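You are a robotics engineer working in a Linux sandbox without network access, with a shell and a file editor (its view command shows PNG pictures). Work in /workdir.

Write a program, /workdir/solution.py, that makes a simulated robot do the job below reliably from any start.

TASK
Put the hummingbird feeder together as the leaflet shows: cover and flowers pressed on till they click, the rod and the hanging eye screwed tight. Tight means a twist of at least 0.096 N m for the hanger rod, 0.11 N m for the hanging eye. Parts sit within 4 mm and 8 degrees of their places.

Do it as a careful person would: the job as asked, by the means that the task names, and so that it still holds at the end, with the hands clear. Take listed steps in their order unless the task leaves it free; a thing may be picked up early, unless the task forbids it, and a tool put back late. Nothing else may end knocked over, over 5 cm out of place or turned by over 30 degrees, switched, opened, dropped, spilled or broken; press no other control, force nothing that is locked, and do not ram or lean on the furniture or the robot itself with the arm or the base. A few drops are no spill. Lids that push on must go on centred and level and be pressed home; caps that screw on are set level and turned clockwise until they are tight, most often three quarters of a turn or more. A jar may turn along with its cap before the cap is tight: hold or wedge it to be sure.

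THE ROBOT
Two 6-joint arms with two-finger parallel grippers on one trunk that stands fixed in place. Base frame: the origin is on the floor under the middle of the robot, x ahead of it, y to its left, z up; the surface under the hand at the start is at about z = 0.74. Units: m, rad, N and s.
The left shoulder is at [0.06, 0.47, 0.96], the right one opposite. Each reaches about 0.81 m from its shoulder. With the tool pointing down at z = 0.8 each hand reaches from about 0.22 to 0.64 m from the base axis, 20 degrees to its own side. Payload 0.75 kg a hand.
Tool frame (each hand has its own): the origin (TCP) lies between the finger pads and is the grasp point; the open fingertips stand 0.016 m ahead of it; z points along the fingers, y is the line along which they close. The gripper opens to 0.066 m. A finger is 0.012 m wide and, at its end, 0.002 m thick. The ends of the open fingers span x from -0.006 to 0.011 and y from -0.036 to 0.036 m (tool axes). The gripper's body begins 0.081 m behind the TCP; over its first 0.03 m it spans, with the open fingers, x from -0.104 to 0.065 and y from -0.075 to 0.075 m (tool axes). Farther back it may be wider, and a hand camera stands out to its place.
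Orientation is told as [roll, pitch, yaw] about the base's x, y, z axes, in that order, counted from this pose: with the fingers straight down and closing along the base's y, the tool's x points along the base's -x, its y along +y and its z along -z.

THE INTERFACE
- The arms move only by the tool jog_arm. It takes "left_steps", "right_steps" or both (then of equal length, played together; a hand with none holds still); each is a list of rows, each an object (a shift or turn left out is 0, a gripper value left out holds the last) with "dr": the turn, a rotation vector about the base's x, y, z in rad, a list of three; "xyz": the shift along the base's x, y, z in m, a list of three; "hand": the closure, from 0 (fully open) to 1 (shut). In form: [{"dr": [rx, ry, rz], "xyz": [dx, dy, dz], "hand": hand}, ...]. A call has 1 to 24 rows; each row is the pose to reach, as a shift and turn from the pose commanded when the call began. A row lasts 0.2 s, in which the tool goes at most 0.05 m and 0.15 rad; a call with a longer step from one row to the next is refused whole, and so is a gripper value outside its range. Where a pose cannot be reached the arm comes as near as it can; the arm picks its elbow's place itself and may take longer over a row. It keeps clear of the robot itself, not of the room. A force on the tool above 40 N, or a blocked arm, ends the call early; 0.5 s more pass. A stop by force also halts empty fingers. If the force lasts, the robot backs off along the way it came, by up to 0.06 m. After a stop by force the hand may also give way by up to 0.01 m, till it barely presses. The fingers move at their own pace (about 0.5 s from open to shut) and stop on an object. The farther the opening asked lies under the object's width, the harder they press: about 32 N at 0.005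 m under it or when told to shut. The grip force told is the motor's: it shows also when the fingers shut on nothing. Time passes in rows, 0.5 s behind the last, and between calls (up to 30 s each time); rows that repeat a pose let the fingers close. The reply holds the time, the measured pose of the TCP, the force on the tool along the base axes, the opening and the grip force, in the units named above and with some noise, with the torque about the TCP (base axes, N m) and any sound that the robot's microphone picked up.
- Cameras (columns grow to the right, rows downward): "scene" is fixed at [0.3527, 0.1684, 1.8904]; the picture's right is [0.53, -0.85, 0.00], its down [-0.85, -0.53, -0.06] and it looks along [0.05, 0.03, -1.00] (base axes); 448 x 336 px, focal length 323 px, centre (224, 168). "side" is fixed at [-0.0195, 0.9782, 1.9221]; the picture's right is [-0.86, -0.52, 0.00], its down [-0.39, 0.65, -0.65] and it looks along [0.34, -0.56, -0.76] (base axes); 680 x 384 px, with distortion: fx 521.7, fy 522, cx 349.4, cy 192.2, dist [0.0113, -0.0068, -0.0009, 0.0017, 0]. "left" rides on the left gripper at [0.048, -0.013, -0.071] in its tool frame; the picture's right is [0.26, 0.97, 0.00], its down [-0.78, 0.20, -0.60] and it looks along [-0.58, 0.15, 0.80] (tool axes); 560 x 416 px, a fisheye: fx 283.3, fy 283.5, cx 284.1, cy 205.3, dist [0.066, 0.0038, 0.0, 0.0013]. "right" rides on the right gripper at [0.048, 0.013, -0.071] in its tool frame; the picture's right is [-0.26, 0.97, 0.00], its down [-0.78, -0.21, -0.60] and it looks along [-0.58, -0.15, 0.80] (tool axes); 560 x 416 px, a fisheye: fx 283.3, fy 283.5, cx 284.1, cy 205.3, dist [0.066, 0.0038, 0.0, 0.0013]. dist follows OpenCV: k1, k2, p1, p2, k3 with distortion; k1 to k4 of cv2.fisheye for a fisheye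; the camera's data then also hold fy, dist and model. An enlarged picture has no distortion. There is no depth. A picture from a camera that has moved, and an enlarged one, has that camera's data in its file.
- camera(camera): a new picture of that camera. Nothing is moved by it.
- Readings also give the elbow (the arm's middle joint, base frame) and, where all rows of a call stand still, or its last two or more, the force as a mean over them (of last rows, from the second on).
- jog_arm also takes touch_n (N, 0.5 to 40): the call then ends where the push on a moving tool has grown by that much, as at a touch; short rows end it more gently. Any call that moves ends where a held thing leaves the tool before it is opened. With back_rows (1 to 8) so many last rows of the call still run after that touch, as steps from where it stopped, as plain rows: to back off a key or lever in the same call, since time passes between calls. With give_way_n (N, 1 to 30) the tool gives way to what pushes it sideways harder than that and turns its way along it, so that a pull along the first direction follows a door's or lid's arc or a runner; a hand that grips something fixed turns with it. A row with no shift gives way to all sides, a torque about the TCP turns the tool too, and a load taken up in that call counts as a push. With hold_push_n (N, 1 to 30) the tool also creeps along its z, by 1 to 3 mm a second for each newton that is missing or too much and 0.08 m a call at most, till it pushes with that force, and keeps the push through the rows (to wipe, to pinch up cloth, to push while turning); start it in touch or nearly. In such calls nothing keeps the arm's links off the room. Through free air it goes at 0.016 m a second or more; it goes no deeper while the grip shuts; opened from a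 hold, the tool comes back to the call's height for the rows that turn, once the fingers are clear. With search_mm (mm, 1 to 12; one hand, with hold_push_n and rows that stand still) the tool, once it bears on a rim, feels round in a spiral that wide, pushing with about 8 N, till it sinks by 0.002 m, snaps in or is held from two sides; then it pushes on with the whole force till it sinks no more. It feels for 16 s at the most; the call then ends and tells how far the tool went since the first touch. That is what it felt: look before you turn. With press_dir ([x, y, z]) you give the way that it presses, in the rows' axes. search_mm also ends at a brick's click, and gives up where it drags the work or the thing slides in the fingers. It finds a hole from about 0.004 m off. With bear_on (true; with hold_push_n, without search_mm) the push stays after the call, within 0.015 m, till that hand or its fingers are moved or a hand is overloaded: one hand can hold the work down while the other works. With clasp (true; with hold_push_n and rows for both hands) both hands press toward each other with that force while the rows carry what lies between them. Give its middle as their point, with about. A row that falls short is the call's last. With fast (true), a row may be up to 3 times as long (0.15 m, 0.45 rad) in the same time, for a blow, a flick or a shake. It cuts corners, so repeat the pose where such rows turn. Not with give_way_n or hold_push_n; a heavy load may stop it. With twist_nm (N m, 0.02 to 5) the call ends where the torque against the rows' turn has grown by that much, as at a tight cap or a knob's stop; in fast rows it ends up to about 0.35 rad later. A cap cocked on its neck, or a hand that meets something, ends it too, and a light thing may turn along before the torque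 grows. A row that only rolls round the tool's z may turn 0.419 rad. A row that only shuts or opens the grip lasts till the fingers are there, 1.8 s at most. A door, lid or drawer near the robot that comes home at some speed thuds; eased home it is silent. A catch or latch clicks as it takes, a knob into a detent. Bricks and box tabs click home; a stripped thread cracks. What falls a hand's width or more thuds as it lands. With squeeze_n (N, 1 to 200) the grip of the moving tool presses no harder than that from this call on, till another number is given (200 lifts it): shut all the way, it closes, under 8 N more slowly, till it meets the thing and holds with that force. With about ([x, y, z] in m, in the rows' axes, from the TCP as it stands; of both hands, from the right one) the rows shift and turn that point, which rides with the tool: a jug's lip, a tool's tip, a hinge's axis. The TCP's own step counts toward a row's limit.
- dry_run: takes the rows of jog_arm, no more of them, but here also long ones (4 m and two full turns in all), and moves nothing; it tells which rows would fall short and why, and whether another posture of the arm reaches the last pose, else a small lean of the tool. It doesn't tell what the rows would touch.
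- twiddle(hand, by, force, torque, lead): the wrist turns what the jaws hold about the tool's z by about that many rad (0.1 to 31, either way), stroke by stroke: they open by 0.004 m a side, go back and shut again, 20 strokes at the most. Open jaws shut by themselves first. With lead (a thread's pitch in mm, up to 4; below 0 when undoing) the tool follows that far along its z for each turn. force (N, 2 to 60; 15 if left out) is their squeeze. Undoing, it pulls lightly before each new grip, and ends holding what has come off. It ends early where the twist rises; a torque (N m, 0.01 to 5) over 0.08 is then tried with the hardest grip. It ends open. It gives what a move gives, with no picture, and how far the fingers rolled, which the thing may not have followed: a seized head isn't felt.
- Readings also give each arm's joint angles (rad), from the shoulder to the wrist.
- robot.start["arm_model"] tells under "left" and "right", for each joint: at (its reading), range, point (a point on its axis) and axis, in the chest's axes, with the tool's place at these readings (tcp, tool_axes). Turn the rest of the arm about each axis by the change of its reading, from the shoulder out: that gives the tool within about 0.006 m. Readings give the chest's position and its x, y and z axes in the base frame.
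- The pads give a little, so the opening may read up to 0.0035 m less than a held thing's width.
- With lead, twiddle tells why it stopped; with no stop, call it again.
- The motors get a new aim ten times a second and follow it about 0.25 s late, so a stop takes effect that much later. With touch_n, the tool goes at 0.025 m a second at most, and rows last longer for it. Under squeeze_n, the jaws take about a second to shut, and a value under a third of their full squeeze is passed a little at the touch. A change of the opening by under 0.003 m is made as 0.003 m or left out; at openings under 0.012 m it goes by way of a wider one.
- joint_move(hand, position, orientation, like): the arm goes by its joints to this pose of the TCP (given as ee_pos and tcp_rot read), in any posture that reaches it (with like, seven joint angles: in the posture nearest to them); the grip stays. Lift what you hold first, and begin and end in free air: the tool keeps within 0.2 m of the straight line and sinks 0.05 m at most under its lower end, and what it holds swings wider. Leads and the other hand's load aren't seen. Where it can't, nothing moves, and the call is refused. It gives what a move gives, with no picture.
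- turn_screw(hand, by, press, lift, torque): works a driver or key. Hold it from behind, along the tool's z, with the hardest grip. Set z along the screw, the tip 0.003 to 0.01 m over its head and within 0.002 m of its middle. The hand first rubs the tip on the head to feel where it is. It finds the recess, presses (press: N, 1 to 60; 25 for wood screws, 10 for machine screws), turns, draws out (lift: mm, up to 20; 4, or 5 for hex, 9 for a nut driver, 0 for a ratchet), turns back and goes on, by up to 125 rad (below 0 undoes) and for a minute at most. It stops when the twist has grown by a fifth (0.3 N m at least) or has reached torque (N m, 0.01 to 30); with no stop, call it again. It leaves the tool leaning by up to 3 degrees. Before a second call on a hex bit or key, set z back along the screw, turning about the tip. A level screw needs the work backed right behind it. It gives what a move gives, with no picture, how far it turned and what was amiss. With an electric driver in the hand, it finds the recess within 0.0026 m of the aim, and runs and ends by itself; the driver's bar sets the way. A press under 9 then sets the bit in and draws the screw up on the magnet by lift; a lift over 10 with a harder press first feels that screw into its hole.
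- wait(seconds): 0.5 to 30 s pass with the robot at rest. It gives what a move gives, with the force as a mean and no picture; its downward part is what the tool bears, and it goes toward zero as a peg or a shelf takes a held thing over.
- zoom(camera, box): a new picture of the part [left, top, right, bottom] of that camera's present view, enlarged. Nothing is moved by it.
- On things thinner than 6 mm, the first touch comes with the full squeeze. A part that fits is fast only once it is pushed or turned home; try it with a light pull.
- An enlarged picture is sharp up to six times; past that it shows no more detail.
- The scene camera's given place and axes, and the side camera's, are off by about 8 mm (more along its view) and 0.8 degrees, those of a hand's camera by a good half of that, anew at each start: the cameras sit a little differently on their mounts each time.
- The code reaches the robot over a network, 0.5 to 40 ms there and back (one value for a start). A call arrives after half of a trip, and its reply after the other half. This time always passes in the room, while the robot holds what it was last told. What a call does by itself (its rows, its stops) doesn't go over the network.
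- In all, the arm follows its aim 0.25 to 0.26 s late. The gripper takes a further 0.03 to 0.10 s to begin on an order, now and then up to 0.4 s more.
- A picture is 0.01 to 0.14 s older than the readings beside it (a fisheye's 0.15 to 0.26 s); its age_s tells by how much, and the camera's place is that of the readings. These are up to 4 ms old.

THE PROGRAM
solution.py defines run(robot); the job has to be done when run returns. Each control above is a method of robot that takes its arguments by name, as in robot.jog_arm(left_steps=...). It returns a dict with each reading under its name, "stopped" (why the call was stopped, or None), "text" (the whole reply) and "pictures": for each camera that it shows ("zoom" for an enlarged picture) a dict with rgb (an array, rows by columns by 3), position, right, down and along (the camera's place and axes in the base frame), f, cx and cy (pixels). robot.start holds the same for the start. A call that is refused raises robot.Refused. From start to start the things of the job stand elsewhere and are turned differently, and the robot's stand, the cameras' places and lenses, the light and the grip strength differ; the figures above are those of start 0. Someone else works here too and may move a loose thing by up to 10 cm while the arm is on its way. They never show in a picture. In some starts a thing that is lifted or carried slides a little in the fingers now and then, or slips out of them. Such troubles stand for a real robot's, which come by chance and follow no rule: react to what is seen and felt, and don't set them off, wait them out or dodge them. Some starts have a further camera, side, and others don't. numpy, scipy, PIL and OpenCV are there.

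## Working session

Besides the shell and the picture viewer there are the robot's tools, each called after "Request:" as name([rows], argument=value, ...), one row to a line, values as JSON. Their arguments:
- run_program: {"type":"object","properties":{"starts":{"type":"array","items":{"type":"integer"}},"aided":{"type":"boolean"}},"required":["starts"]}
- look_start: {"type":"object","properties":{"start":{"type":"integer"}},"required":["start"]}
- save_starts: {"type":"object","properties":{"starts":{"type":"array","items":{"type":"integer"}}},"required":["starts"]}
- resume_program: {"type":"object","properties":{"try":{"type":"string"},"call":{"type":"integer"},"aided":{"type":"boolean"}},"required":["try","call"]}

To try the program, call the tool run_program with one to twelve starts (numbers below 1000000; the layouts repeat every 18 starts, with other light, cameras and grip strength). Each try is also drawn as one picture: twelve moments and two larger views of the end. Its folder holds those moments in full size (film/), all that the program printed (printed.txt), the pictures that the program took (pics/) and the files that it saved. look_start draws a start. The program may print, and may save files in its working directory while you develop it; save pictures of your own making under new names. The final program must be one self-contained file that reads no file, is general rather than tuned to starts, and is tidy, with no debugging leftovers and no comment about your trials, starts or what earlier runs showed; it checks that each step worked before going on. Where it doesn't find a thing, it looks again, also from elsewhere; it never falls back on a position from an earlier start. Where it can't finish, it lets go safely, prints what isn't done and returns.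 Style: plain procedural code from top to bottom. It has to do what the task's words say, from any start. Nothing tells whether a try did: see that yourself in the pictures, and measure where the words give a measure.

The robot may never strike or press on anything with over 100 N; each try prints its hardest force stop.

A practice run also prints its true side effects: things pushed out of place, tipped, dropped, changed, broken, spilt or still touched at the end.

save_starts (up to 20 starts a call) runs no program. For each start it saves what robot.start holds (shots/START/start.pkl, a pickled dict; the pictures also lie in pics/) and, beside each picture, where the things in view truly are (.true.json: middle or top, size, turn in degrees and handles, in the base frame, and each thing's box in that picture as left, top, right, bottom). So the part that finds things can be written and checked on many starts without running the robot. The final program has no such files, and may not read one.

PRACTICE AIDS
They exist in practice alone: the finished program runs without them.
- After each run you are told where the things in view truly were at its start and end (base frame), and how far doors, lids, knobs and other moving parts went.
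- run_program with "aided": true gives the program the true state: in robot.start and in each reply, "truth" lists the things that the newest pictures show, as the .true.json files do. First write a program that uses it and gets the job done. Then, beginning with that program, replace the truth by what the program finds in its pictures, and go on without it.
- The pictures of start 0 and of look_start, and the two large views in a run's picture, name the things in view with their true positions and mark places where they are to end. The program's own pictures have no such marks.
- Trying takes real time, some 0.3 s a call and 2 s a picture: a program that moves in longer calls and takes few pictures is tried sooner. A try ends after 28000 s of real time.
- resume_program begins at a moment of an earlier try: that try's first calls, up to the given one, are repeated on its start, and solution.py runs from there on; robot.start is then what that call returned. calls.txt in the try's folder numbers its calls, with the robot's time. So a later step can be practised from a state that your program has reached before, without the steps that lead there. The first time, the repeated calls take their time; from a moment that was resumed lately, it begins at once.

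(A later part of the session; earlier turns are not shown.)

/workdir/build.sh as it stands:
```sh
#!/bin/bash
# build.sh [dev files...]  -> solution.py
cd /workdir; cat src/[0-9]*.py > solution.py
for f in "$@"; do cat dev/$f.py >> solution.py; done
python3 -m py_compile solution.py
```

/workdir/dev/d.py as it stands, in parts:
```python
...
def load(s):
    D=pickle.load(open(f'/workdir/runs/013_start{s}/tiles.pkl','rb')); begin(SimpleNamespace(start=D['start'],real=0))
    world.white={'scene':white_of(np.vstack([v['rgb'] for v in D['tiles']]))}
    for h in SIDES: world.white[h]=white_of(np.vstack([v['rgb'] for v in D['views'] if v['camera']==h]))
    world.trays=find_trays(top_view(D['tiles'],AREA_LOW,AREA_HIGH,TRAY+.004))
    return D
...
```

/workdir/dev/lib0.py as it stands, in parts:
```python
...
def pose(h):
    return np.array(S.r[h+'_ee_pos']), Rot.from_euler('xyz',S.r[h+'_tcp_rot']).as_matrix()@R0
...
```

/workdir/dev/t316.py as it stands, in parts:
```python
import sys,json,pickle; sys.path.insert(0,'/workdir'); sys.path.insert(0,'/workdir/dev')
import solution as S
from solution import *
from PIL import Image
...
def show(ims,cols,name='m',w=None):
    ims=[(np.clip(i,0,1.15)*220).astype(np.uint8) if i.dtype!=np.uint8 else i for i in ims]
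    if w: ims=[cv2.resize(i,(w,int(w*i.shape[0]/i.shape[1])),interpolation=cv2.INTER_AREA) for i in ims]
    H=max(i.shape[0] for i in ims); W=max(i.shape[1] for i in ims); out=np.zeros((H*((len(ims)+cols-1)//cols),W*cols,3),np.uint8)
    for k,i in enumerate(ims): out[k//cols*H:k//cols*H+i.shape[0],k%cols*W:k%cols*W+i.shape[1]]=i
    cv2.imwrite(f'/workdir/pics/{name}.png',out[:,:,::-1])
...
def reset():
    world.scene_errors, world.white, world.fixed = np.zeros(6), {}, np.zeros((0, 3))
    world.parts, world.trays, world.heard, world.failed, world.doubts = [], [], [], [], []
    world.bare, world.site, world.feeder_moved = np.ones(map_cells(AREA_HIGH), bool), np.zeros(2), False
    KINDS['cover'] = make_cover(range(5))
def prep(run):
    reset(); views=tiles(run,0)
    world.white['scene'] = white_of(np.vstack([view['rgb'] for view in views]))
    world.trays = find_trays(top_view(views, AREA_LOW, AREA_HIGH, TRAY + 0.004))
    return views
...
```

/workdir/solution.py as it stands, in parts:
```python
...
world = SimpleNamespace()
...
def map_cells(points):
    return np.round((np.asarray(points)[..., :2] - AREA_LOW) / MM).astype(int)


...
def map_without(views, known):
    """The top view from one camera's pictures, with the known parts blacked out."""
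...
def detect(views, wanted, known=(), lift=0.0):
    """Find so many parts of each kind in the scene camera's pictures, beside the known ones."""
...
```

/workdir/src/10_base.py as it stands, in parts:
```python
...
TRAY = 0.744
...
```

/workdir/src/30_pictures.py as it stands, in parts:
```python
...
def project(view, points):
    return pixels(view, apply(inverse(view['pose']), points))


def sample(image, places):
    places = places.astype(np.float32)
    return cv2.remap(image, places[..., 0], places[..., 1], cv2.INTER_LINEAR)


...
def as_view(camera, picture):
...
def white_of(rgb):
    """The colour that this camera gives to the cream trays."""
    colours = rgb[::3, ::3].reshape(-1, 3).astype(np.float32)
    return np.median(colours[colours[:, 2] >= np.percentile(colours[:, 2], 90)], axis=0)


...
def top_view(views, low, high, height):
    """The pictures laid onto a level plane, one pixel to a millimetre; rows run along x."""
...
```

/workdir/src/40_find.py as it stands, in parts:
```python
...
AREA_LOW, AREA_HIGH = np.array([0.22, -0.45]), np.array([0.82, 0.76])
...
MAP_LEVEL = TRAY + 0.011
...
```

View /workdir/pics/m.png

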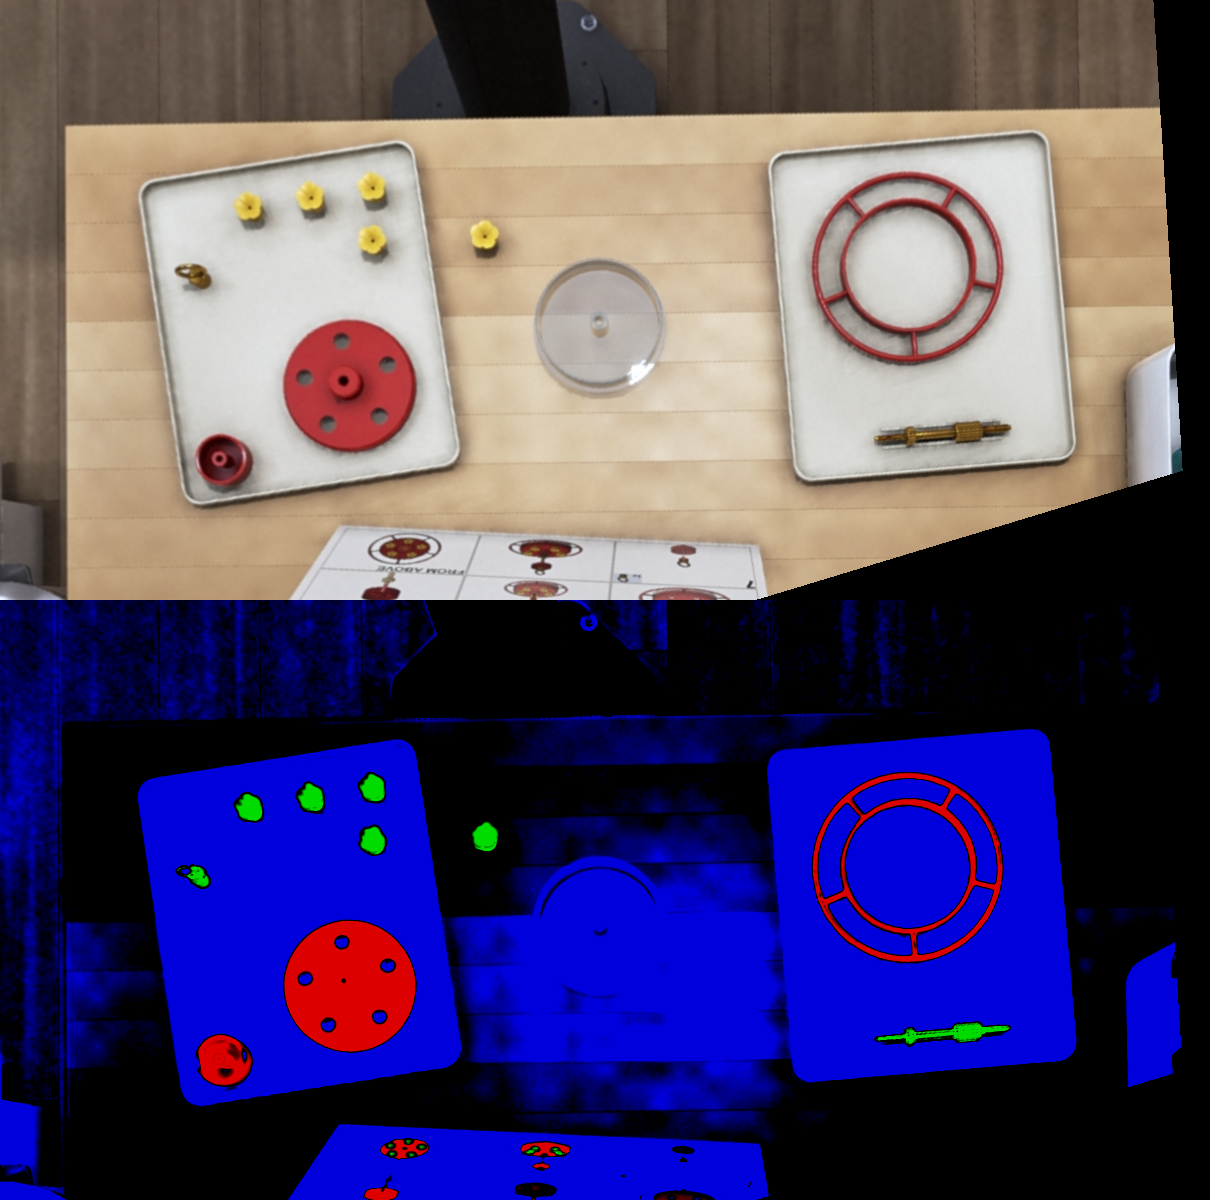

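```bash
cd /workdir && ./build.sh && cp solution.py dev/sol_dev.py && cp old/final_058.py solution.py && sed -i 's/^import solution as S/import sol_dev as S/; s/^from solution import \*/from sol_dev import */' dev/t316.py && cat > dev/t317.py <<'EOF'
from t316 import *
import glob,os
S.note=lambda *a,**k: None
runs=[os.path.basename(d) for d in sorted(glob.glob('/workdir/runs/05[5-9]_*')+glob.glob('/workdir/runs/060_*'))]
ims=[]
for run in runs:
    try: views=prep(run)
    except Exception as e: print(run,e); continue
    found=detect(views,dict(bowl=1))
    im=map_without(views,[])
    c=map_cells(found[0].pose[:3,3]) if found else map_cells(np.array([.538,.151]))
    r=np.hypot(*(np.mgrid[:im.shape[0],:im.shape[1]]-c[:,None,None]))
    ratio=(im[...,2]+.03)/(im[...,0]+.03)
    a,b=ratio[r<55],ratio[(r>72)&(r<90)]
    print(run,bool(found),world.white['scene'],'bowl',np.percentile(a,[5,50,95]),'wood',np.percentile(b,[5,50,95]),'red',np.median(im[...,0][r<55]).round(2),np.median(im[...,0][(r>72)&(r<90)]).round(2))
    ims.append(im[c[0]-110:c[0]+110,c[1]-110:c[1]+110])
show(ims,7)
EOF
cd dev && python3 t317.py
```

```text
055_start109 True [198. 195. 182.] bowl [0.38 1.01 1.01] wood [0.31 0.62 1.01] red 0.94 0.71
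056_start109 True [198. 194. 181.] bowl [0.39 1.02 1.03] wood [0.32 0.62 1.02] red 0.94 0.71
057_start204 True [193. 184. 163.] bowl [0.86 0.88 0.91] wood [0.61 0.64 0.69] red 0.76 0.91
057_start205 True [200. 189. 161.] bowl [0.88 0.89 0.92] wood [0.62 0.67 0.7 ] red 0.77 0.92
057_start206 True [209. 196. 174.] bowl [0.86 0.87 0.89] wood [0.61 0.68 0.72] red 0.81 0.94
057_start207 True [196. 192. 185.] bowl [0.91 0.93 0.96] wood [0.64 0.69 0.72] red 0.71 0.86
057_start208 True [194. 185. 168.] bowl [0.86 0.87 0.89] wood [0.62 0.66 0.69] red 0.78 0.92
057_start209 True [205. 198. 178.] bowl [0.85 0.86 0.89] wood [0.61 0.65 0.7 ] red 0.79 0.91
058_start300 True [237. 226. 216.] bowl [0.89 0.9  0.92] wood [0.69 0.72 0.76] red 0.82 0.95
058_start301 True [209. 206. 190.] bowl [0.87 0.9  0.96] wood [0.63 0.69 0.72] red 0.83 0.95
058_start302 True [214. 213. 198.] bowl [0.87 0.89 0.92] wood [0.61 0.68 0.72] red 0.79 0.9
058_start303 True [186. 177. 155.] bowl [0.89 0.91 0.95] wood [0.62 0.69 0.72] red 0.78 0.93
058_start304 True [188. 177. 160.] bowl [0.85 0.87 0.96] wood [0.59 0.64 0.69] red 0.77 0.89
058_start305 True [183. 174. 151.] bowl [0.86 0.88 0.98] wood [0.59 0.64 0.68] red 0.79 0.91
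059_start306 True [184. 177. 163.] bowl [0.9  0.92 0.95] wood [0.62 0.68 0.7 ] red 0.71 0.86
059_start307 True [198. 189. 161.] bowl [0.87 0.88 0.9 ] wood [0.63 0.67 0.71] red 0.8 0.93
059_start308 True [214. 206. 183.] bowl [0.9  0.92 0.99] wood [0.63 0.68 0.71] red 0.8 0.93
059_start309 True [203. 189. 166.] bowl [0.9  0.92 0.95] wood [0.62 0.66 0.7 ] red 0.72 0.88
059_start310 True [217. 208. 189.] bowl [0.87 0.9  0.94] wood [0.61 0.66 0.72] red 0.84 0.91
059_start311 True [199. 188. 173.] bowl [0.86 0.88 0.96] wood [0.6  0.66 0.69] red 0.81 0.91
060_start312 True [235. 224. 210.] bowl [0.89 0.91 0.92] wood [0.68 0.74 0.77] red 0.85 0.95
060_start313 True [202. 197. 186.] bowl [0.9  0.92 0.99] wood [0.63 0.7  0.73] red 0.84 0.94
060_start314 True [217. 209. 194.] bowl [0.89 0.9  0.92] wood [0.63 0.71 0.74] red 0.81 0.94
060_start315 True [211. 200. 177.] bowl [0.86 0.89 0.97] wood [0.61 0.68 0.71] red 0.81 0.93
060_start316 False [218. 214. 207.] bowl [0.79 0.94 0.96] wood [0.73 0.8  0.86] red 0.83 0.97
060_start317 True [222. 214. 194.] bowl [0.87 0.88 0.9 ] wood [0.63 0.68 0.72] red 0.83 0.94
```

View /workdir/pics/m.png

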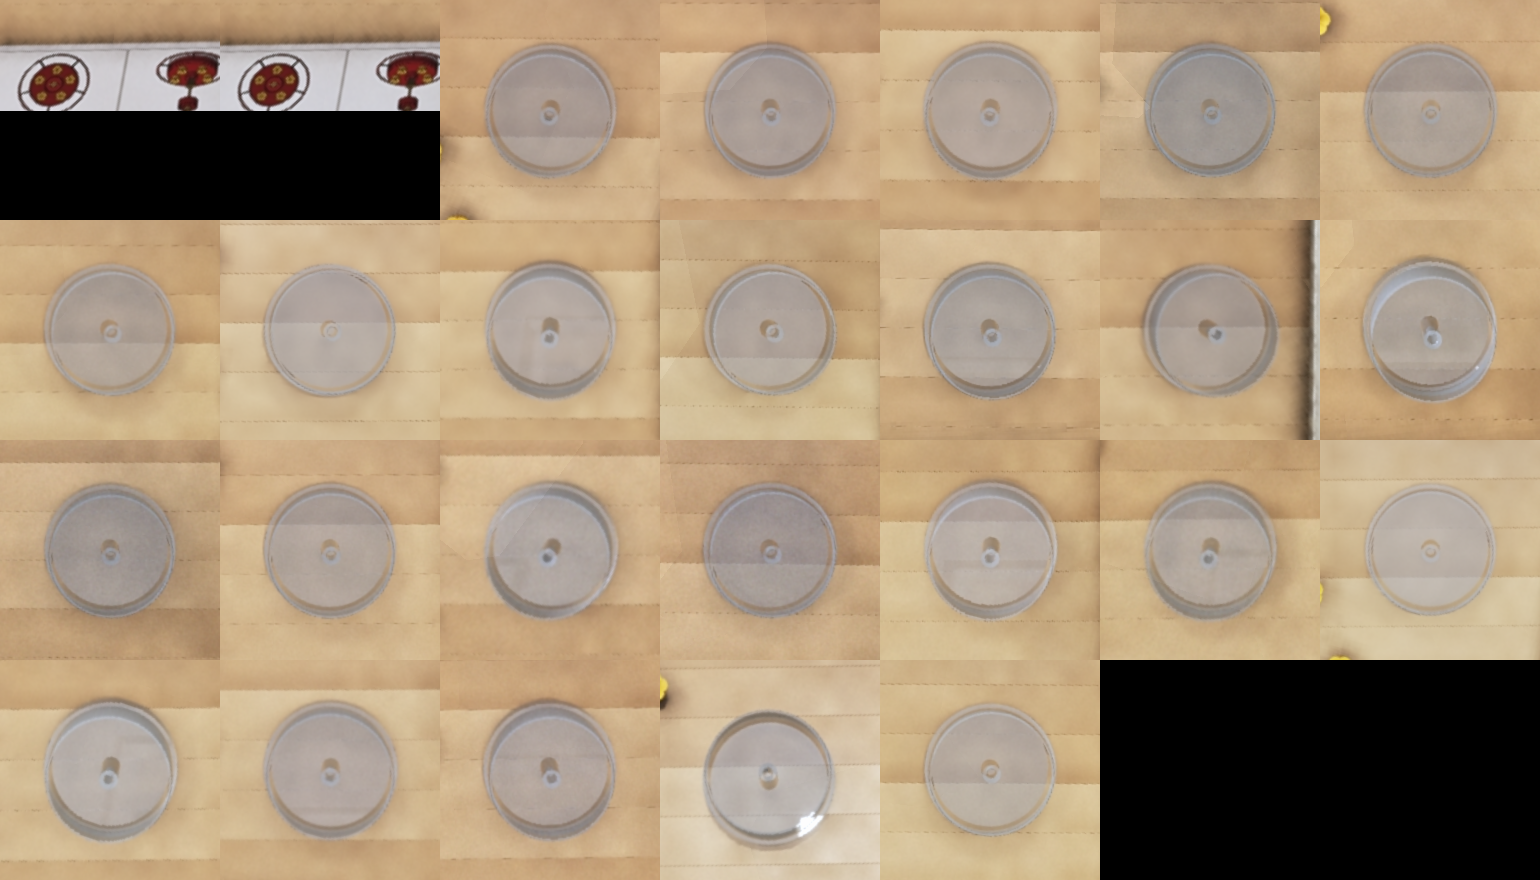

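Request:
save_starts(starts=[1000,1001,1002,1003,1004,1005,1006,1007,1008,1009,1010,1011,1012,1013,1014,1015,1016,1017,1018,1019])

```text
shots/1000: start.pkl, pics/000_scene.true.json, pics/000_right.true.json, pics/000_left.true.json, pics/000_side.true.json
shots/1001: start.pkl, pics/000_scene.true.json, pics/000_right.true.json, pics/000_left.true.json, pics/000_side.true.json
shots/1002: start.pkl, pics/000_scene.true.json, pics/000_right.true.json, pics/000_left.true.json, pics/000_side.true.json
shots/1003: start.pkl, pics/000_scene.true.json, pics/000_right.true.json, pics/000_left.true.json, pics/000_side.true.json
shots/1004: start.pkl, pics/000_scene.true.json, pics/000_right.true.json, pics/000_left.true.json, pics/000_side.true.json
shots/1005: start.pkl, pics/000_scene.true.json, pics/000_right.true.json, pics/000_left.true.json, pics/000_side.true.json
shots/1006: start.pkl, pics/000_scene.true.json, pics/000_right.true.json, pics/000_left.true.json, pics/000_side.true.json
shots/1007: start.pkl, pics/000_scene.true.json, pics/000_right.true.json, pics/000_left.true.json, pics/000_side.true.json
shots/1008: start.pkl, pics/000_scene.true.json, pics/000_right.true.json, pics/000_left.true.json, pics/000_side.true.json
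shots/1009: start.pkl, pics/000_scene.true.json, pics/000_right.true.json, pics/000_left.true.json, pics/000_side.true.json
shots/1010: start.pkl, pics/000_scene.true.json, pics/000_right.true.json, pics/000_left.true.json, pics/000_side.true.json
shots/1011: start.pkl, pics/000_scene.true.json, pics/000_right.true.json, pics/000_left.true.json, pics/000_side.true.json
shots/1012: start.pkl, pics/000_scene.true.json, pics/000_right.true.json, pics/000_left.true.json, pics/000_side.true.json
shots/1013: start.pkl, pics/000_scene.true.json, pics/000_right.true.json, pics/000_left.true.json, pics/000_side.true.json
shots/1014: start.pkl, pics/000_scene.true.json, pics/000_right.true.json, pics/000_left.true.json, pics/000_side.true.json
shots/1015: start.pkl, pics/000_scene.true.json, pics/000_right.true.json, pics/000_left.true.json, pics/000_side.true.json
shots/1016: start.pkl, pics/000_scene.true.json, pics/000_right.true.json, pics/000_left.true.json, pics/000_side.true.json
shots/1017: start.pkl, pics/000_scene.true.json, pics/000_right.true.json, pics/000_left.true.json, pics/000_side.true.json
shots/1018: start.pkl, pics/000_scene.true.json, pics/000_right.true.json, pics/000_left.true.json, pics/000_side.true.json
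shots/1019: start.pkl, pics/000_scene.true.json, pics/000_right.true.json, pics/000_left.true.json, pics/000_side.true.json
```

```bash
cd /workdir; ls shots | tr '\n' ' '; python3 -c "
import json
for t in json.load(open('/workdir/shots/316/pics/000_scene.true.json'))['things']: print(t)" | cut -c1-330; ls runs/057_start208 | head -8; ls dev; cat dev/tail.py | head -80
```

```text
0 1 10 1000 1001 1002 1003 1004 1005 1006 1007 1008 1009 1010 1011 1012 1013 1014 1015 1016 1017 1018 1019 11 12 13 14 15 16 17 2 3 316 4 5 6 7 8 9 {'name': 'nectar bowl', 'centre': [0.538, 0.151, 0.757], 'size': [0.132, 0.132, 0.034], 'yaw': -97.0, 'tilt': 0, 'foot_top_z': [0.74, 0.774], 'box': [218, 195, 265, 241]}
{'name': 'perch ring', 'centre': [0.483, 0.457, 0.751], 'size': [0.187, 0.188, 0.014], 'yaw': -86.0, 'tilt': 0, 'foot_top_z': [0.744, 0.758], 'box': [318, 196, 387, 263]}
{'name': 'ant moat', 'centre': [0.668, -0.224, 0.756], 'size': [0.05, 0.05, 0.024], 'yaw': -7.0, 'tilt': 0, 'foot_top_z': [0.744, 0.768], 'box': [91, 215, 111, 234]}
{'name': 'feeder cover', 'centre': [0.593, -0.1, 0.757], 'size': [0.132, 0.132, 0.027], 'yaw': -82.0, 'tilt': 0, 'foot_top_z': [0.744, 0.771], 'box': [129, 190, 175, 235]}
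{'name': 'feeding flower', 'centre': [0.4, -0.072, 0.754], 'size': [0.027, 0.027, 0.021], 'yaw': -82.0, 'tilt': 0, 'foot_top_z': [0.744, 0.765], 'box': [178, 150, 187, 159]}
{'name': 'feeding flower', 'centre': [0.408, -0.134, 0.754], 'size': [0.027, 0.027, 0.021], 'yaw': -82.0, 'tilt': 0, 'foot_top_z': [0.744, 0.765], 'box': [158, 147, 167, 157]}
{'name': 'feeding flower', 'centre': [0.417, -0.195, 0.754], 'size': [0.027, 0.027, 0.021], 'yaw': -82.0, 'tilt': 0, 'foot_top_z': [0.744, 0.765], 'box': [138, 145, 147, 154]}
{'name': 'feeding flower', 'centre': [0.448, 0.038, 0.75], 'size': [0.027, 0.027, 0.021], 'yaw': 118.0, 'tilt': 0, 'foot_top_z': [0.74, 0.761], 'box': [208, 174, 217, 183]}
{'name': 'feeding flower', 'centre': [0.452, -0.073, 0.754], 'size': [0.027, 0.027, 0.021], 'yaw': -113.0, 'tilt': 0, 'foot_top_z': [0.744, 0.765], 'box': [172, 165, 181, 174]}
{'name': 'hanger rod', 'centre': [0.65, 0.489, 0.753], 'size': [0.018, 0.018, 0.135], 'yaw': -176.0, 'tilt': 90, 'foot_top_z': [0.743, 0.763], 'box': [329, 285, 382, 299]}
{'name': 'hanging eye', 'centre': [0.483, -0.249, 0.765], 'size': [0.032, 0.018, 0.042], 'yaw': -82.0, 'tilt': 0, 'foot_top_z': [0.744, 0.786], 'box': [111, 160, 122, 169]}
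{'name': 'cream parts tray', 'centre': [0.53, -0.15, 0.747], 'size': [0.28, 0.33, 0.014], 'yaw': -82.0, 'tilt': 0, 'foot_top_z': [0.74, 0.754], 'box': [83, 134, 199, 249]}
calls.txt
film
film.png
log.txt
moves.pkl
pics
printed.txt
solution.py
a2.py
a3.py
a4.py
a5.py
a6.py
ana0.py
ana1.py
ana10.py
ana11.py
ana12.py
ana2.py
ana3.py
ana4.py
ana5.py
ana6.py
ana7.py
ana8.py
ana9.py
cal0.pkl
cal12.pkl
cal13.pkl
cal14.pkl
cal15.pkl
cal17.pkl
cal5.pkl
cal6.pkl
calib_off.py
d.py
e1.py
e2.py
e3.py
e4.py
e5.py
e6.py
e7.py
e8.py
eyes.py
full.py
geo.json
inject.py
kin.py
lay.py
lib0.py
libk.py
mv.py
mv2.py
p1.py
p10.py
p11.py
p12.py
p13.py
p14.py
p15.py
p16.py
p17.py
p18.py
p19.py
p2.py
p20.py
p21.py
p22.py
p3.py
p4.py
p5.py
p6.py
p7.py
p8.py
p9.py
plot.py
poses0.pkl
poses18.pkl
poses3.pkl
q.py
r1.py
r10.py
r11.py
r12.py
r13.py
r14.py
r15.py
r2.py
r3.py
r4.py
r5.py
r6.py
r7.py
r8.py
r9.py
res.py
resume.txt
shape.json
shapefit.py
sol_dev.py
sub.py
t1.py
t2.py
t3.py
t316.py
t317.py
t4.py
t5.py
t6.py
t7.py
t8.py
t9.py
tail.py
tru.py
truecal.pkl
vis0.py
x1.py
x10.py
x11.py
x2.py
x3.py
x4.py
x5.py
x6.py
x7.py
x8.py
x9.py
zooms.py

# ---- development only
import pickle as _pk, time as _time
np.set_printoptions(precision=2,suppress=True,linewidth=200)
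TRUTH={}; _call=call; NCALL=[0]; NPIC=[0]
def call(control, **a):
    NCALL[0]+=1
    before={h:read_pose(h) for h in SIDES}
    r=_call(control, **a)
    if r.get('truth') is not None and r.get('pictures') and getattr(world.robot,'real',1):
        for t in r['truth']: TRUTH[(t['name'],t.get('id'))]=t
        _pk.dump((NCALL[0],r['truth']),open('truth.pkl','ab'))
    if 'left_ee_pos' in r:
        for h in SIDES:
            rows=a.get(h+'_steps')
            if rows or a.get('hand')==h:
                want=1000*np.array(rows[-1].get('xyz',(0,0,0))) if rows else np.zeros(3)
                got=1000*(read_pose(h)-before[h])[:3,3]
                o={k:v for k,v in a.items() if not k.endswith('_steps')}
                open('trace.txt','a').write(f"[{NCALL[0]}] {control} {h[0]} n={len(rows or [])} want {want} got {got} F {r[h+'_force']} M {r[h+'_moment']} gap {r[h+'_finger_gap']} {o} {r['stopped'] or ''} {[x for x in r['text'].splitlines() if not x.startswith(('t:','left','right','chest','stop')) and 'joints allow' not in x]}\n")
    return r
_follow=follow
def follow(side,path):
    arm=world.arms[side]; q0=joints(side); c0=arm.command.copy(); sure=arm.sure; aims,runs=aims_along(side,path)
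    _follow(side,path)
    if getattr(world.robot,'real',1): _pk.dump(dict(n=NCALL[0],t=world.reading['t'],side=side,q0=q0,c0=c0,aim=aims[-1],runs=runs,sure=sure,leads=arm.leads.copy(),q1=joints(side),goal=path[-1],F=world.reading[side+'_force'],M=world.reading[side+'_moment']),open('moves.pkl','ab'))
def overlay(view,parts,scale=1,cam=None):
    im=cv2.resize(view['rgb'],None,fx=scale,fy=scale,interpolation=cv2.INTER_CUBIC)
    for p in parts:
        m=match(view,p.kind,p.pose,3,cam)
        if not hasattr(m,'places'): continue
        for u,k in zip(m.places,m.found): cv2.circle(im,tuple(np.round(((u+.5)*scale-.5)*8).astype(int).tolist()),6,(0,255,0) if k else (0,80,255),-1,cv2.LINE_AA,3)
    return im
LOG=[]
def note(*a,view=None,parts=(),views=None):
    if views is not None and getattr(world.robot,'real',1):
        _pk.dump([{k:v for k,v in w.items() if k!='balanced'} for w in views],open(f't{NCALL[0]:04d}.pkl','wb'))
        cv2.imwrite(f't{NCALL[0]:04d}.jpg',(np.clip(top_view(views,AREA_LOW,AREA_HIGH,TRAY+.011),0,1.15)*220).astype(np.uint8)[::-1,::-1,::-1])
    s=' '.join([f'[{NCALL[0]}]']+[str(x) for x in a])
    if view is not None:
        NPIC[0]+=1; name=f'v{NCALL[0]:04d}_{NPIC[0]}'; s+=' '+name
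        if getattr(world.robot,'real',1):
            _pk.dump(({k:v for k,v in view.items() if k!='balanced'},parts,{h:tool(h) for h in SIDES}),open(name+'.pkl','wb'))
            cv2.imwrite(name+'.jpg',overlay(view,[SimpleNamespace(kind=k,pose=T) for k,T in parts])[:,:,::-1])
    LOG.append(s)
    if getattr(world.robot,'real',1): open('log.txt','a').write(s+'\n')
    else: print(s)
def checkpoint(name):
    call('wait',seconds=.5)
    _pk.dump((NCALL[0],{k:v for k,v in vars(world).items() if k not in('robot',)}),open(f'state_{name}.pkl','wb')); note('CHECKPOINT',name)
def restore(robot,path):
    NCALL[0],d=_pk.load(open(path,'rb')); vars(world).update(d); world.robot=robot
    for a in world.arms.values():
        if not hasattr(a,'leads'): a.leads=LEADS.copy(); a.sure=False
        a.load=getattr(a,'load',None)
    for p in world.parts: p.seated=getattr(p,'seated',False); p.hole=getattr(p,'hole',None); p.astray=getattr(p,'astray',False); p.to_go=getattr(p,'to_go',0.); p.tight=getattr(p,'tight',p.seated); p.pose[:3,:3]=Rotation.from_matrix(p.pose[:3,:3]).as_matrix()
    world.site=getattr(world,'site',middle(feeder_base())[:2] if seated() else np.zeros(2)); world.heard=[]; world.doubts=getattr(world,'doubts',[]); world.feeder_moved=getattr(world,'feeder_moved',True); world.failed=getattr(world,'failed',[])
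    if any(p.kind=='cover' for p in world.parts): KINDS['cover']=make_cover([] if all(p.seated for p in world.parts if p.kind=='flower') else open_holes())
    if 'left_ee_pos' in robot.start: world.reading=robot.start
def truth_parts(things):
    out=[]
    for t in things:
        n=t['name'].split()[-1]
        if n not in KINDS: continue
        c=np.array(t['centre']); R=turn(UP*np.radians(t['yaw']-90))
        if n=='rod': R=turn(UP*np.radians(t['yaw']+180))@turn([np.pi/2,0,0])
        out.append(SimpleNamespace(kind=n,pose=frame(R,c-R[:,2]*KINDS[n].height/2)))
    return out
def rel(A,B):
    D=inverse(A)@B; return 1000*D[:3,3], np.degrees(turn_vector(D[:3,:3]))
```

Request:
save_starts(starts=[1020,1021,1022,1023,1024,1025,1026,1027,1028,1029,1030,1031,1032,1033,1034,1035,1036,1037,1038,1039])

```text
shots/1020: start.pkl, pics/000_scene.true.json, pics/000_right.true.json, pics/000_left.true.json, pics/000_side.true.json
shots/1021: start.pkl, pics/000_scene.true.json, pics/000_right.true.json, pics/000_left.true.json, pics/000_side.true.json
shots/1022: start.pkl, pics/000_scene.true.json, pics/000_right.true.json, pics/000_left.true.json, pics/000_side.true.json
shots/1023: start.pkl, pics/000_scene.true.json, pics/000_right.true.json, pics/000_left.true.json, pics/000_side.true.json
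shots/1024: start.pkl, pics/000_scene.true.json, pics/000_right.true.json, pics/000_left.true.json, pics/000_side.true.json
shots/1025: start.pkl, pics/000_scene.true.json, pics/000_right.true.json, pics/000_left.true.json, pics/000_side.true.json
shots/1026: start.pkl, pics/000_scene.true.json, pics/000_right.true.json, pics/000_left.true.json, pics/000_side.true.json
shots/1027: start.pkl, pics/000_scene.true.json, pics/000_right.true.json, pics/000_left.true.json, pics/000_side.true.json
shots/1028: start.pkl, pics/000_scene.true.json, pics/000_right.true.json, pics/000_left.true.json, pics/000_side.true.json
shots/1029: start.pkl, pics/000_scene.true.json, pics/000_right.true.json, pics/000_left.true.json, pics/000_side.true.json
shots/1030: start.pkl, pics/000_scene.true.json, pics/000_right.true.json, pics/000_left.true.json, pics/000_side.true.json
shots/1031: start.pkl, pics/000_scene.true.json, pics/000_right.true.json, pics/000_left.true.json, pics/000_side.true.json
shots/1032: start.pkl, pics/000_scene.true.json, pics/000_right.true.json, pics/000_left.true.json, pics/000_side.true.json
shots/1033: start.pkl, pics/000_scene.true.json, pics/000_right.true.json, pics/000_left.true.json, pics/000_side.true.json
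shots/1034: start.pkl, pics/000_scene.true.json, pics/000_right.true.json, pics/000_left.true.json, pics/000_side.true.json
shots/1035: start.pkl, pics/000_scene.true.json, pics/000_right.true.json, pics/000_left.true.json, pics/000_side.true.json
shots/1036: start.pkl, pics/000_scene.true.json, pics/000_right.true.json, pics/000_left.true.json, pics/000_side.true.json
shots/1037: start.pkl, pics/000_scene.true.json, pics/000_right.true.json, pics/000_left.true.json, pics/000_side.true.json
shots/1038: start.pkl, pics/000_scene.true.json, pics/000_right.true.json, pics/000_left.true.json, pics/000_side.true.json
shots/1039: start.pkl, pics/000_scene.true.json, pics/000_right.true.json, pics/000_left.true.json, pics/000_side.true.json
```

Request:
save_starts(starts=[1040,1041,1042,1043,1044,1045,1046,1047,1048,1049,1050,1051,1052,1053,1054,1055,1056,1057,1058,1059])

```text
shots/1040: start.pkl, pics/000_scene.true.json, pics/000_right.true.json, pics/000_left.true.json, pics/000_side.true.json
shots/1041: start.pkl, pics/000_scene.true.json, pics/000_right.true.json, pics/000_left.true.json, pics/000_side.true.json
shots/1042: start.pkl, pics/000_scene.true.json, pics/000_right.true.json, pics/000_left.true.json, pics/000_side.true.json
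shots/1043: start.pkl, pics/000_scene.true.json, pics/000_right.true.json, pics/000_left.true.json, pics/000_side.true.json
shots/1044: start.pkl, pics/000_scene.true.json, pics/000_right.true.json, pics/000_left.true.json, pics/000_side.true.json
shots/1045: start.pkl, pics/000_scene.true.json, pics/000_right.true.json, pics/000_left.true.json, pics/000_side.true.json
shots/1046: start.pkl, pics/000_scene.true.json, pics/000_right.true.json, pics/000_left.true.json, pics/000_side.true.json
shots/1047: start.pkl, pics/000_scene.true.json, pics/000_right.true.json, pics/000_left.true.json, pics/000_side.true.json
shots/1048: start.pkl, pics/000_scene.true.json, pics/000_right.true.json, pics/000_left.true.json, pics/000_side.true.json
shots/1049: start.pkl, pics/000_scene.true.json, pics/000_right.true.json, pics/000_left.true.json, pics/000_side.true.json
shots/1050: start.pkl, pics/000_scene.true.json, pics/000_right.true.json, pics/000_left.true.json, pics/000_side.true.json
shots/1051: start.pkl, pics/000_scene.true.json, pics/000_right.true.json, pics/000_left.true.json, pics/000_side.true.json
shots/1052: start.pkl, pics/000_scene.true.json, pics/000_right.true.json, pics/000_left.true.json, pics/000_side.true.json
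shots/1053: start.pkl, pics/000_scene.true.json, pics/000_right.true.json, pics/000_left.true.json, pics/000_side.true.json
shots/1054: start.pkl, pics/000_scene.true.json, pics/000_right.true.json, pics/000_left.true.json, pics/000_side.true.json
shots/1055: start.pkl, pics/000_scene.true.json, pics/000_right.true.json, pics/000_left.true.json, pics/000_side.true.json
shots/1056: start.pkl, pics/000_scene.true.json, pics/000_right.true.json, pics/000_left.true.json, pics/000_side.true.json
shots/1057: start.pkl, pics/000_scene.true.json, pics/000_right.true.json, pics/000_left.true.json, pics/000_side.true.json
shots/1058: start.pkl, pics/000_scene.true.json, pics/000_right.true.json, pics/000_left.true.json, pics/000_side.true.json
shots/1059: start.pkl, pics/000_scene.true.json, pics/000_right.true.json, pics/000_left.true.json, pics/000_side.true.json
```

Request:
save_starts(starts=[1060,1061,1062,1063,1064,1065,1066,1067,1068,1069,1070,1071,1072,1073,1074,1075,1076,1077,1078,1079])

```text
shots/1060: start.pkl, pics/000_scene.true.json, pics/000_right.true.json, pics/000_left.true.json, pics/000_side.true.json
shots/1061: start.pkl, pics/000_scene.true.json, pics/000_right.true.json, pics/000_left.true.json, pics/000_side.true.json
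shots/1062: start.pkl, pics/000_scene.true.json, pics/000_right.true.json, pics/000_left.true.json, pics/000_side.true.json
shots/1063: start.pkl, pics/000_scene.true.json, pics/000_right.true.json, pics/000_left.true.json, pics/000_side.true.json
shots/1064: start.pkl, pics/000_scene.true.json, pics/000_right.true.json, pics/000_left.true.json, pics/000_side.true.json
shots/1065: start.pkl, pics/000_scene.true.json, pics/000_right.true.json, pics/000_left.true.json, pics/000_side.true.json
shots/1066: start.pkl, pics/000_scene.true.json, pics/000_right.true.json, pics/000_left.true.json, pics/000_side.true.json
shots/1067: start.pkl, pics/000_scene.true.json, pics/000_right.true.json, pics/000_left.true.json, pics/000_side.true.json
shots/1068: start.pkl, pics/000_scene.true.json, pics/000_right.true.json, pics/000_left.true.json, pics/000_side.true.json
shots/1069: start.pkl, pics/000_scene.true.json, pics/000_right.true.json, pics/000_left.true.json, pics/000_side.true.json
shots/1070: start.pkl, pics/000_scene.true.json, pics/000_right.true.json, pics/000_left.true.json, pics/000_side.true.json
shots/1071: start.pkl, pics/000_scene.true.json, pics/000_right.true.json, pics/000_left.true.json, pics/000_side.true.json
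shots/1072: start.pkl, pics/000_scene.true.json, pics/000_right.true.json, pics/000_left.true.json, pics/000_side.true.json
shots/1073: start.pkl, pics/000_scene.true.json, pics/000_right.true.json, pics/000_left.true.json, pics/000_side.true.json
shots/1074: start.pkl, pics/000_scene.true.json, pics/000_right.true.json, pics/000_left.true.json, pics/000_side.true.json
shots/1075: start.pkl, pics/000_scene.true.json, pics/000_right.true.json, pics/000_left.true.json, pics/000_side.true.json
shots/1076: start.pkl, pics/000_scene.true.json, pics/000_right.true.json, pics/000_left.true.json, pics/000_side.true.json
shots/1077: start.pkl, pics/000_scene.true.json, pics/000_right.true.json, pics/000_left.true.json, pics/000_side.true.json
shots/1078: start.pkl, pics/000_scene.true.json, pics/000_right.true.json, pics/000_left.true.json, pics/000_side.true.json
shots/1079: start.pkl, pics/000_scene.true.json, pics/000_right.true.json, pics/000_left.true.json, pics/000_side.true.json
```

```bash
cd /workdir/dev && cat > t318.py <<'EOF'
from t316 import *
import glob,os
S.note=lambda *a,**k: None
def start_view(s):
    D=pickle.load(open(f'/workdir/shots/{s}/start.pkl','rb')); reset()
    p=D['pictures']['scene']; v=as_view('scene',p)
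    grid=np.stack(np.meshgrid(np.arange(.3,.8,.003),np.arange(-.35,.65,.003),[TRAY],indexing='ij'),-1)[:,:,0]
    world.white['scene']=white_of(sample(p['rgb'],project(v,grid)))
    return v,json.load(open(f'/workdir/shots/{s}/pics/000_scene.true.json'))['things']
if __name__=='__main__':
    rows=[]
    for s in sorted(int(os.path.basename(d)) for d in glob.glob('/workdir/shots/*')):
        v,T=start_view(s)
        im=top_view([v],AREA_LOW,AREA_HIGH,MAP_LEVEL)
        b=[t for t in T if 'bowl' in t['name']]
        c=map_cells(b[0]['centre']) if b else map_cells(np.array([.53,.15]))
        r=np.hypot(*(np.mgrid[:im.shape[0],:im.shape[1]]-c[:,None,None]))
        ratio=(im[...,2]+.03)/(im[...,0]+.03); ok=im[...,0]>.6
        try: a,w=np.median(ratio[(r<45)&ok]),np.percentile(ratio[(r>85)&(r<110)&ok],[25,50,75])
        except Exception: a,w=0,np.zeros(3)
        rows.append((w[1],s,a,w,v['pose'][:3,3],world.white['scene'],im))
    rows.sort(key=lambda r:-r[0])
    for r in rows[:24]: print(r[1],r[1]%18,'bowl %.2f'%r[2],'wood',r[3],'cam',r[4],r[5])
    print([round(float(r[0]),2) for r in rows])
    show([r[-1] for r in rows[:12]],3,w=520)
EOF
python3 t318.py 2>&1 | grep -v Warn
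```

```text
  return _methods._mean(a, axis=axis, dtype=dtype,
  ret = ret.dtype.type(ret / rcount)
316 10 bowl 0.94 wood [0.74 0.79 0.83] cam [0.83 0.18 1.78] [217. 213. 205.]
1069 7 bowl 0.95 wood [0.77 0.79 0.81] cam [0.62 0.11 1.81] [230. 228. 214.]
17 17 bowl 0.91 wood [0.72 0.78 0.81] cam [0.53 0.18 2.22] [229. 219. 204.]
1015 7 bowl 0.91 wood [0.74 0.77 0.79] cam [0.59 0.17 1.82] [248. 230. 203.]
1056 12 bowl 0.99 wood [0.74 0.76 0.78] cam [0.78 0.02 2.14] [194. 182. 163.]
1036 10 bowl 0.94 wood [0.72 0.76 0.77] cam [-0.02  0.3   2.1 ] [226. 213. 198.]
1048 4 bowl 0.94 wood [0.73 0.75 0.76] cam [0.44 0.32 1.85] [218. 217. 205.]
1044 0 bowl 0.91 wood [0.7  0.74 0.77] cam [0.54 0.28 2.24] [198. 203. 193.]
5 5 bowl 0.93 wood [0.7  0.74 0.75] cam [0.16 0.21 1.8 ] [222. 214. 197.]
1017 9 bowl 0.91 wood [0.71 0.74 0.76] cam [0.56 0.15 1.87] [198. 187. 169.]
1020 12 bowl 0.93 wood [0.71 0.73 0.75] cam [0.32 0.1  1.82] [228. 224. 206.]
1067 5 bowl 0.91 wood [0.71 0.73 0.75] cam [0.25 0.16 1.82] [232. 217. 198.]
11 11 bowl 0.94 wood [0.71 0.73 0.76] cam [0.24 0.22 1.83] [220. 217. 209.]
1027 1 bowl 0.91 wood [0.71 0.73 0.76] cam [0.18 0.26 2.16] [229. 221. 205.]
1071 9 bowl 0.91 wood [0.71 0.73 0.75] cam [0.53 0.17 2.23] [213.  205.  184.5]
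1050 6 bowl 0.90 wood [0.7  0.73 0.75] cam [0.53 0.21 1.8 ] [220. 200. 174.]
1061 17 bowl nan wood [0.7  0.73 0.76] cam [-0.04 -0.01  2.16] [218. 212. 198.]
1076 14 bowl 0.95 wood [0.68 0.73 0.75] cam [0.37 0.11 1.85] [225. 222. 215.]
1046 2 bowl 0.93 wood [0.68 0.73 0.74] cam [ 0.14 -0.03  1.82] [209. 206. 193.]
1016 8 bowl 0.92 wood [0.68 0.72 0.75] cam [0.17 0.25 1.83] [224. 214. 198.]
1023 15 bowl 0.89 wood [0.67 0.72 0.74] cam [0.28 0.2  1.87] [240. 234. 219.]
1062 0 bowl 0.92 wood [0.7  0.72 0.75] cam [0.25 0.13 1.87] [224. 219. 206.]
1032 6 bowl 0.92 wood [0.69 0.72 0.74] cam [0.39 0.25 1.89] [193. 184. 171.]
1013 5 bowl 0.92 wood [0.7  0.72 0.73] cam [0.11 0.14 2.15] [207. 201. 191.]
[0.79, 0.79, 0.78, 0.77, 0.76, 0.76, 0.75, 0.74, 0.74, 0.74, 0.73, 0.73, 0.73, 0.73, 0.73, 0.73, 0.73, 0.73, 0.73, 0.72, 0.72, 0.72, 0.72, 0.72, 0.72, 0.72, 0.72, 0.72, 0.71, 0.71, 0.71, 0.71, 0.7, 0.7, 0.7, 0.7, 0.7, 0.7, 0.7, 0.7, 0.7, 0.69, 0.69, 0.69, 0.69, 0.69, 0.69, 0.69, 0.69, 0.69, 0.69, 0.69, 0.69, 0.69, 0.69, 0.69, 0.69, 0.69, 0.69, 0.68, 0.68, 0.68, 0.68, 0.68, 0.68, 0.68, 0.68, 0.68, 0.68, 0.68, 0.68, 0.68, 0.68, 0.68, 0.67, 0.67, 0.67, 0.67, 0.67, 0.67, 0.67, 0.67, 0.67, 0.67, 0.67, 0.67, 0.66, 0.66, 0.66, 0.66, 0.66, 0.66, 0.66, 0.66, 0.66, 0.66, 0.65, 0.64, 0.62]
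```

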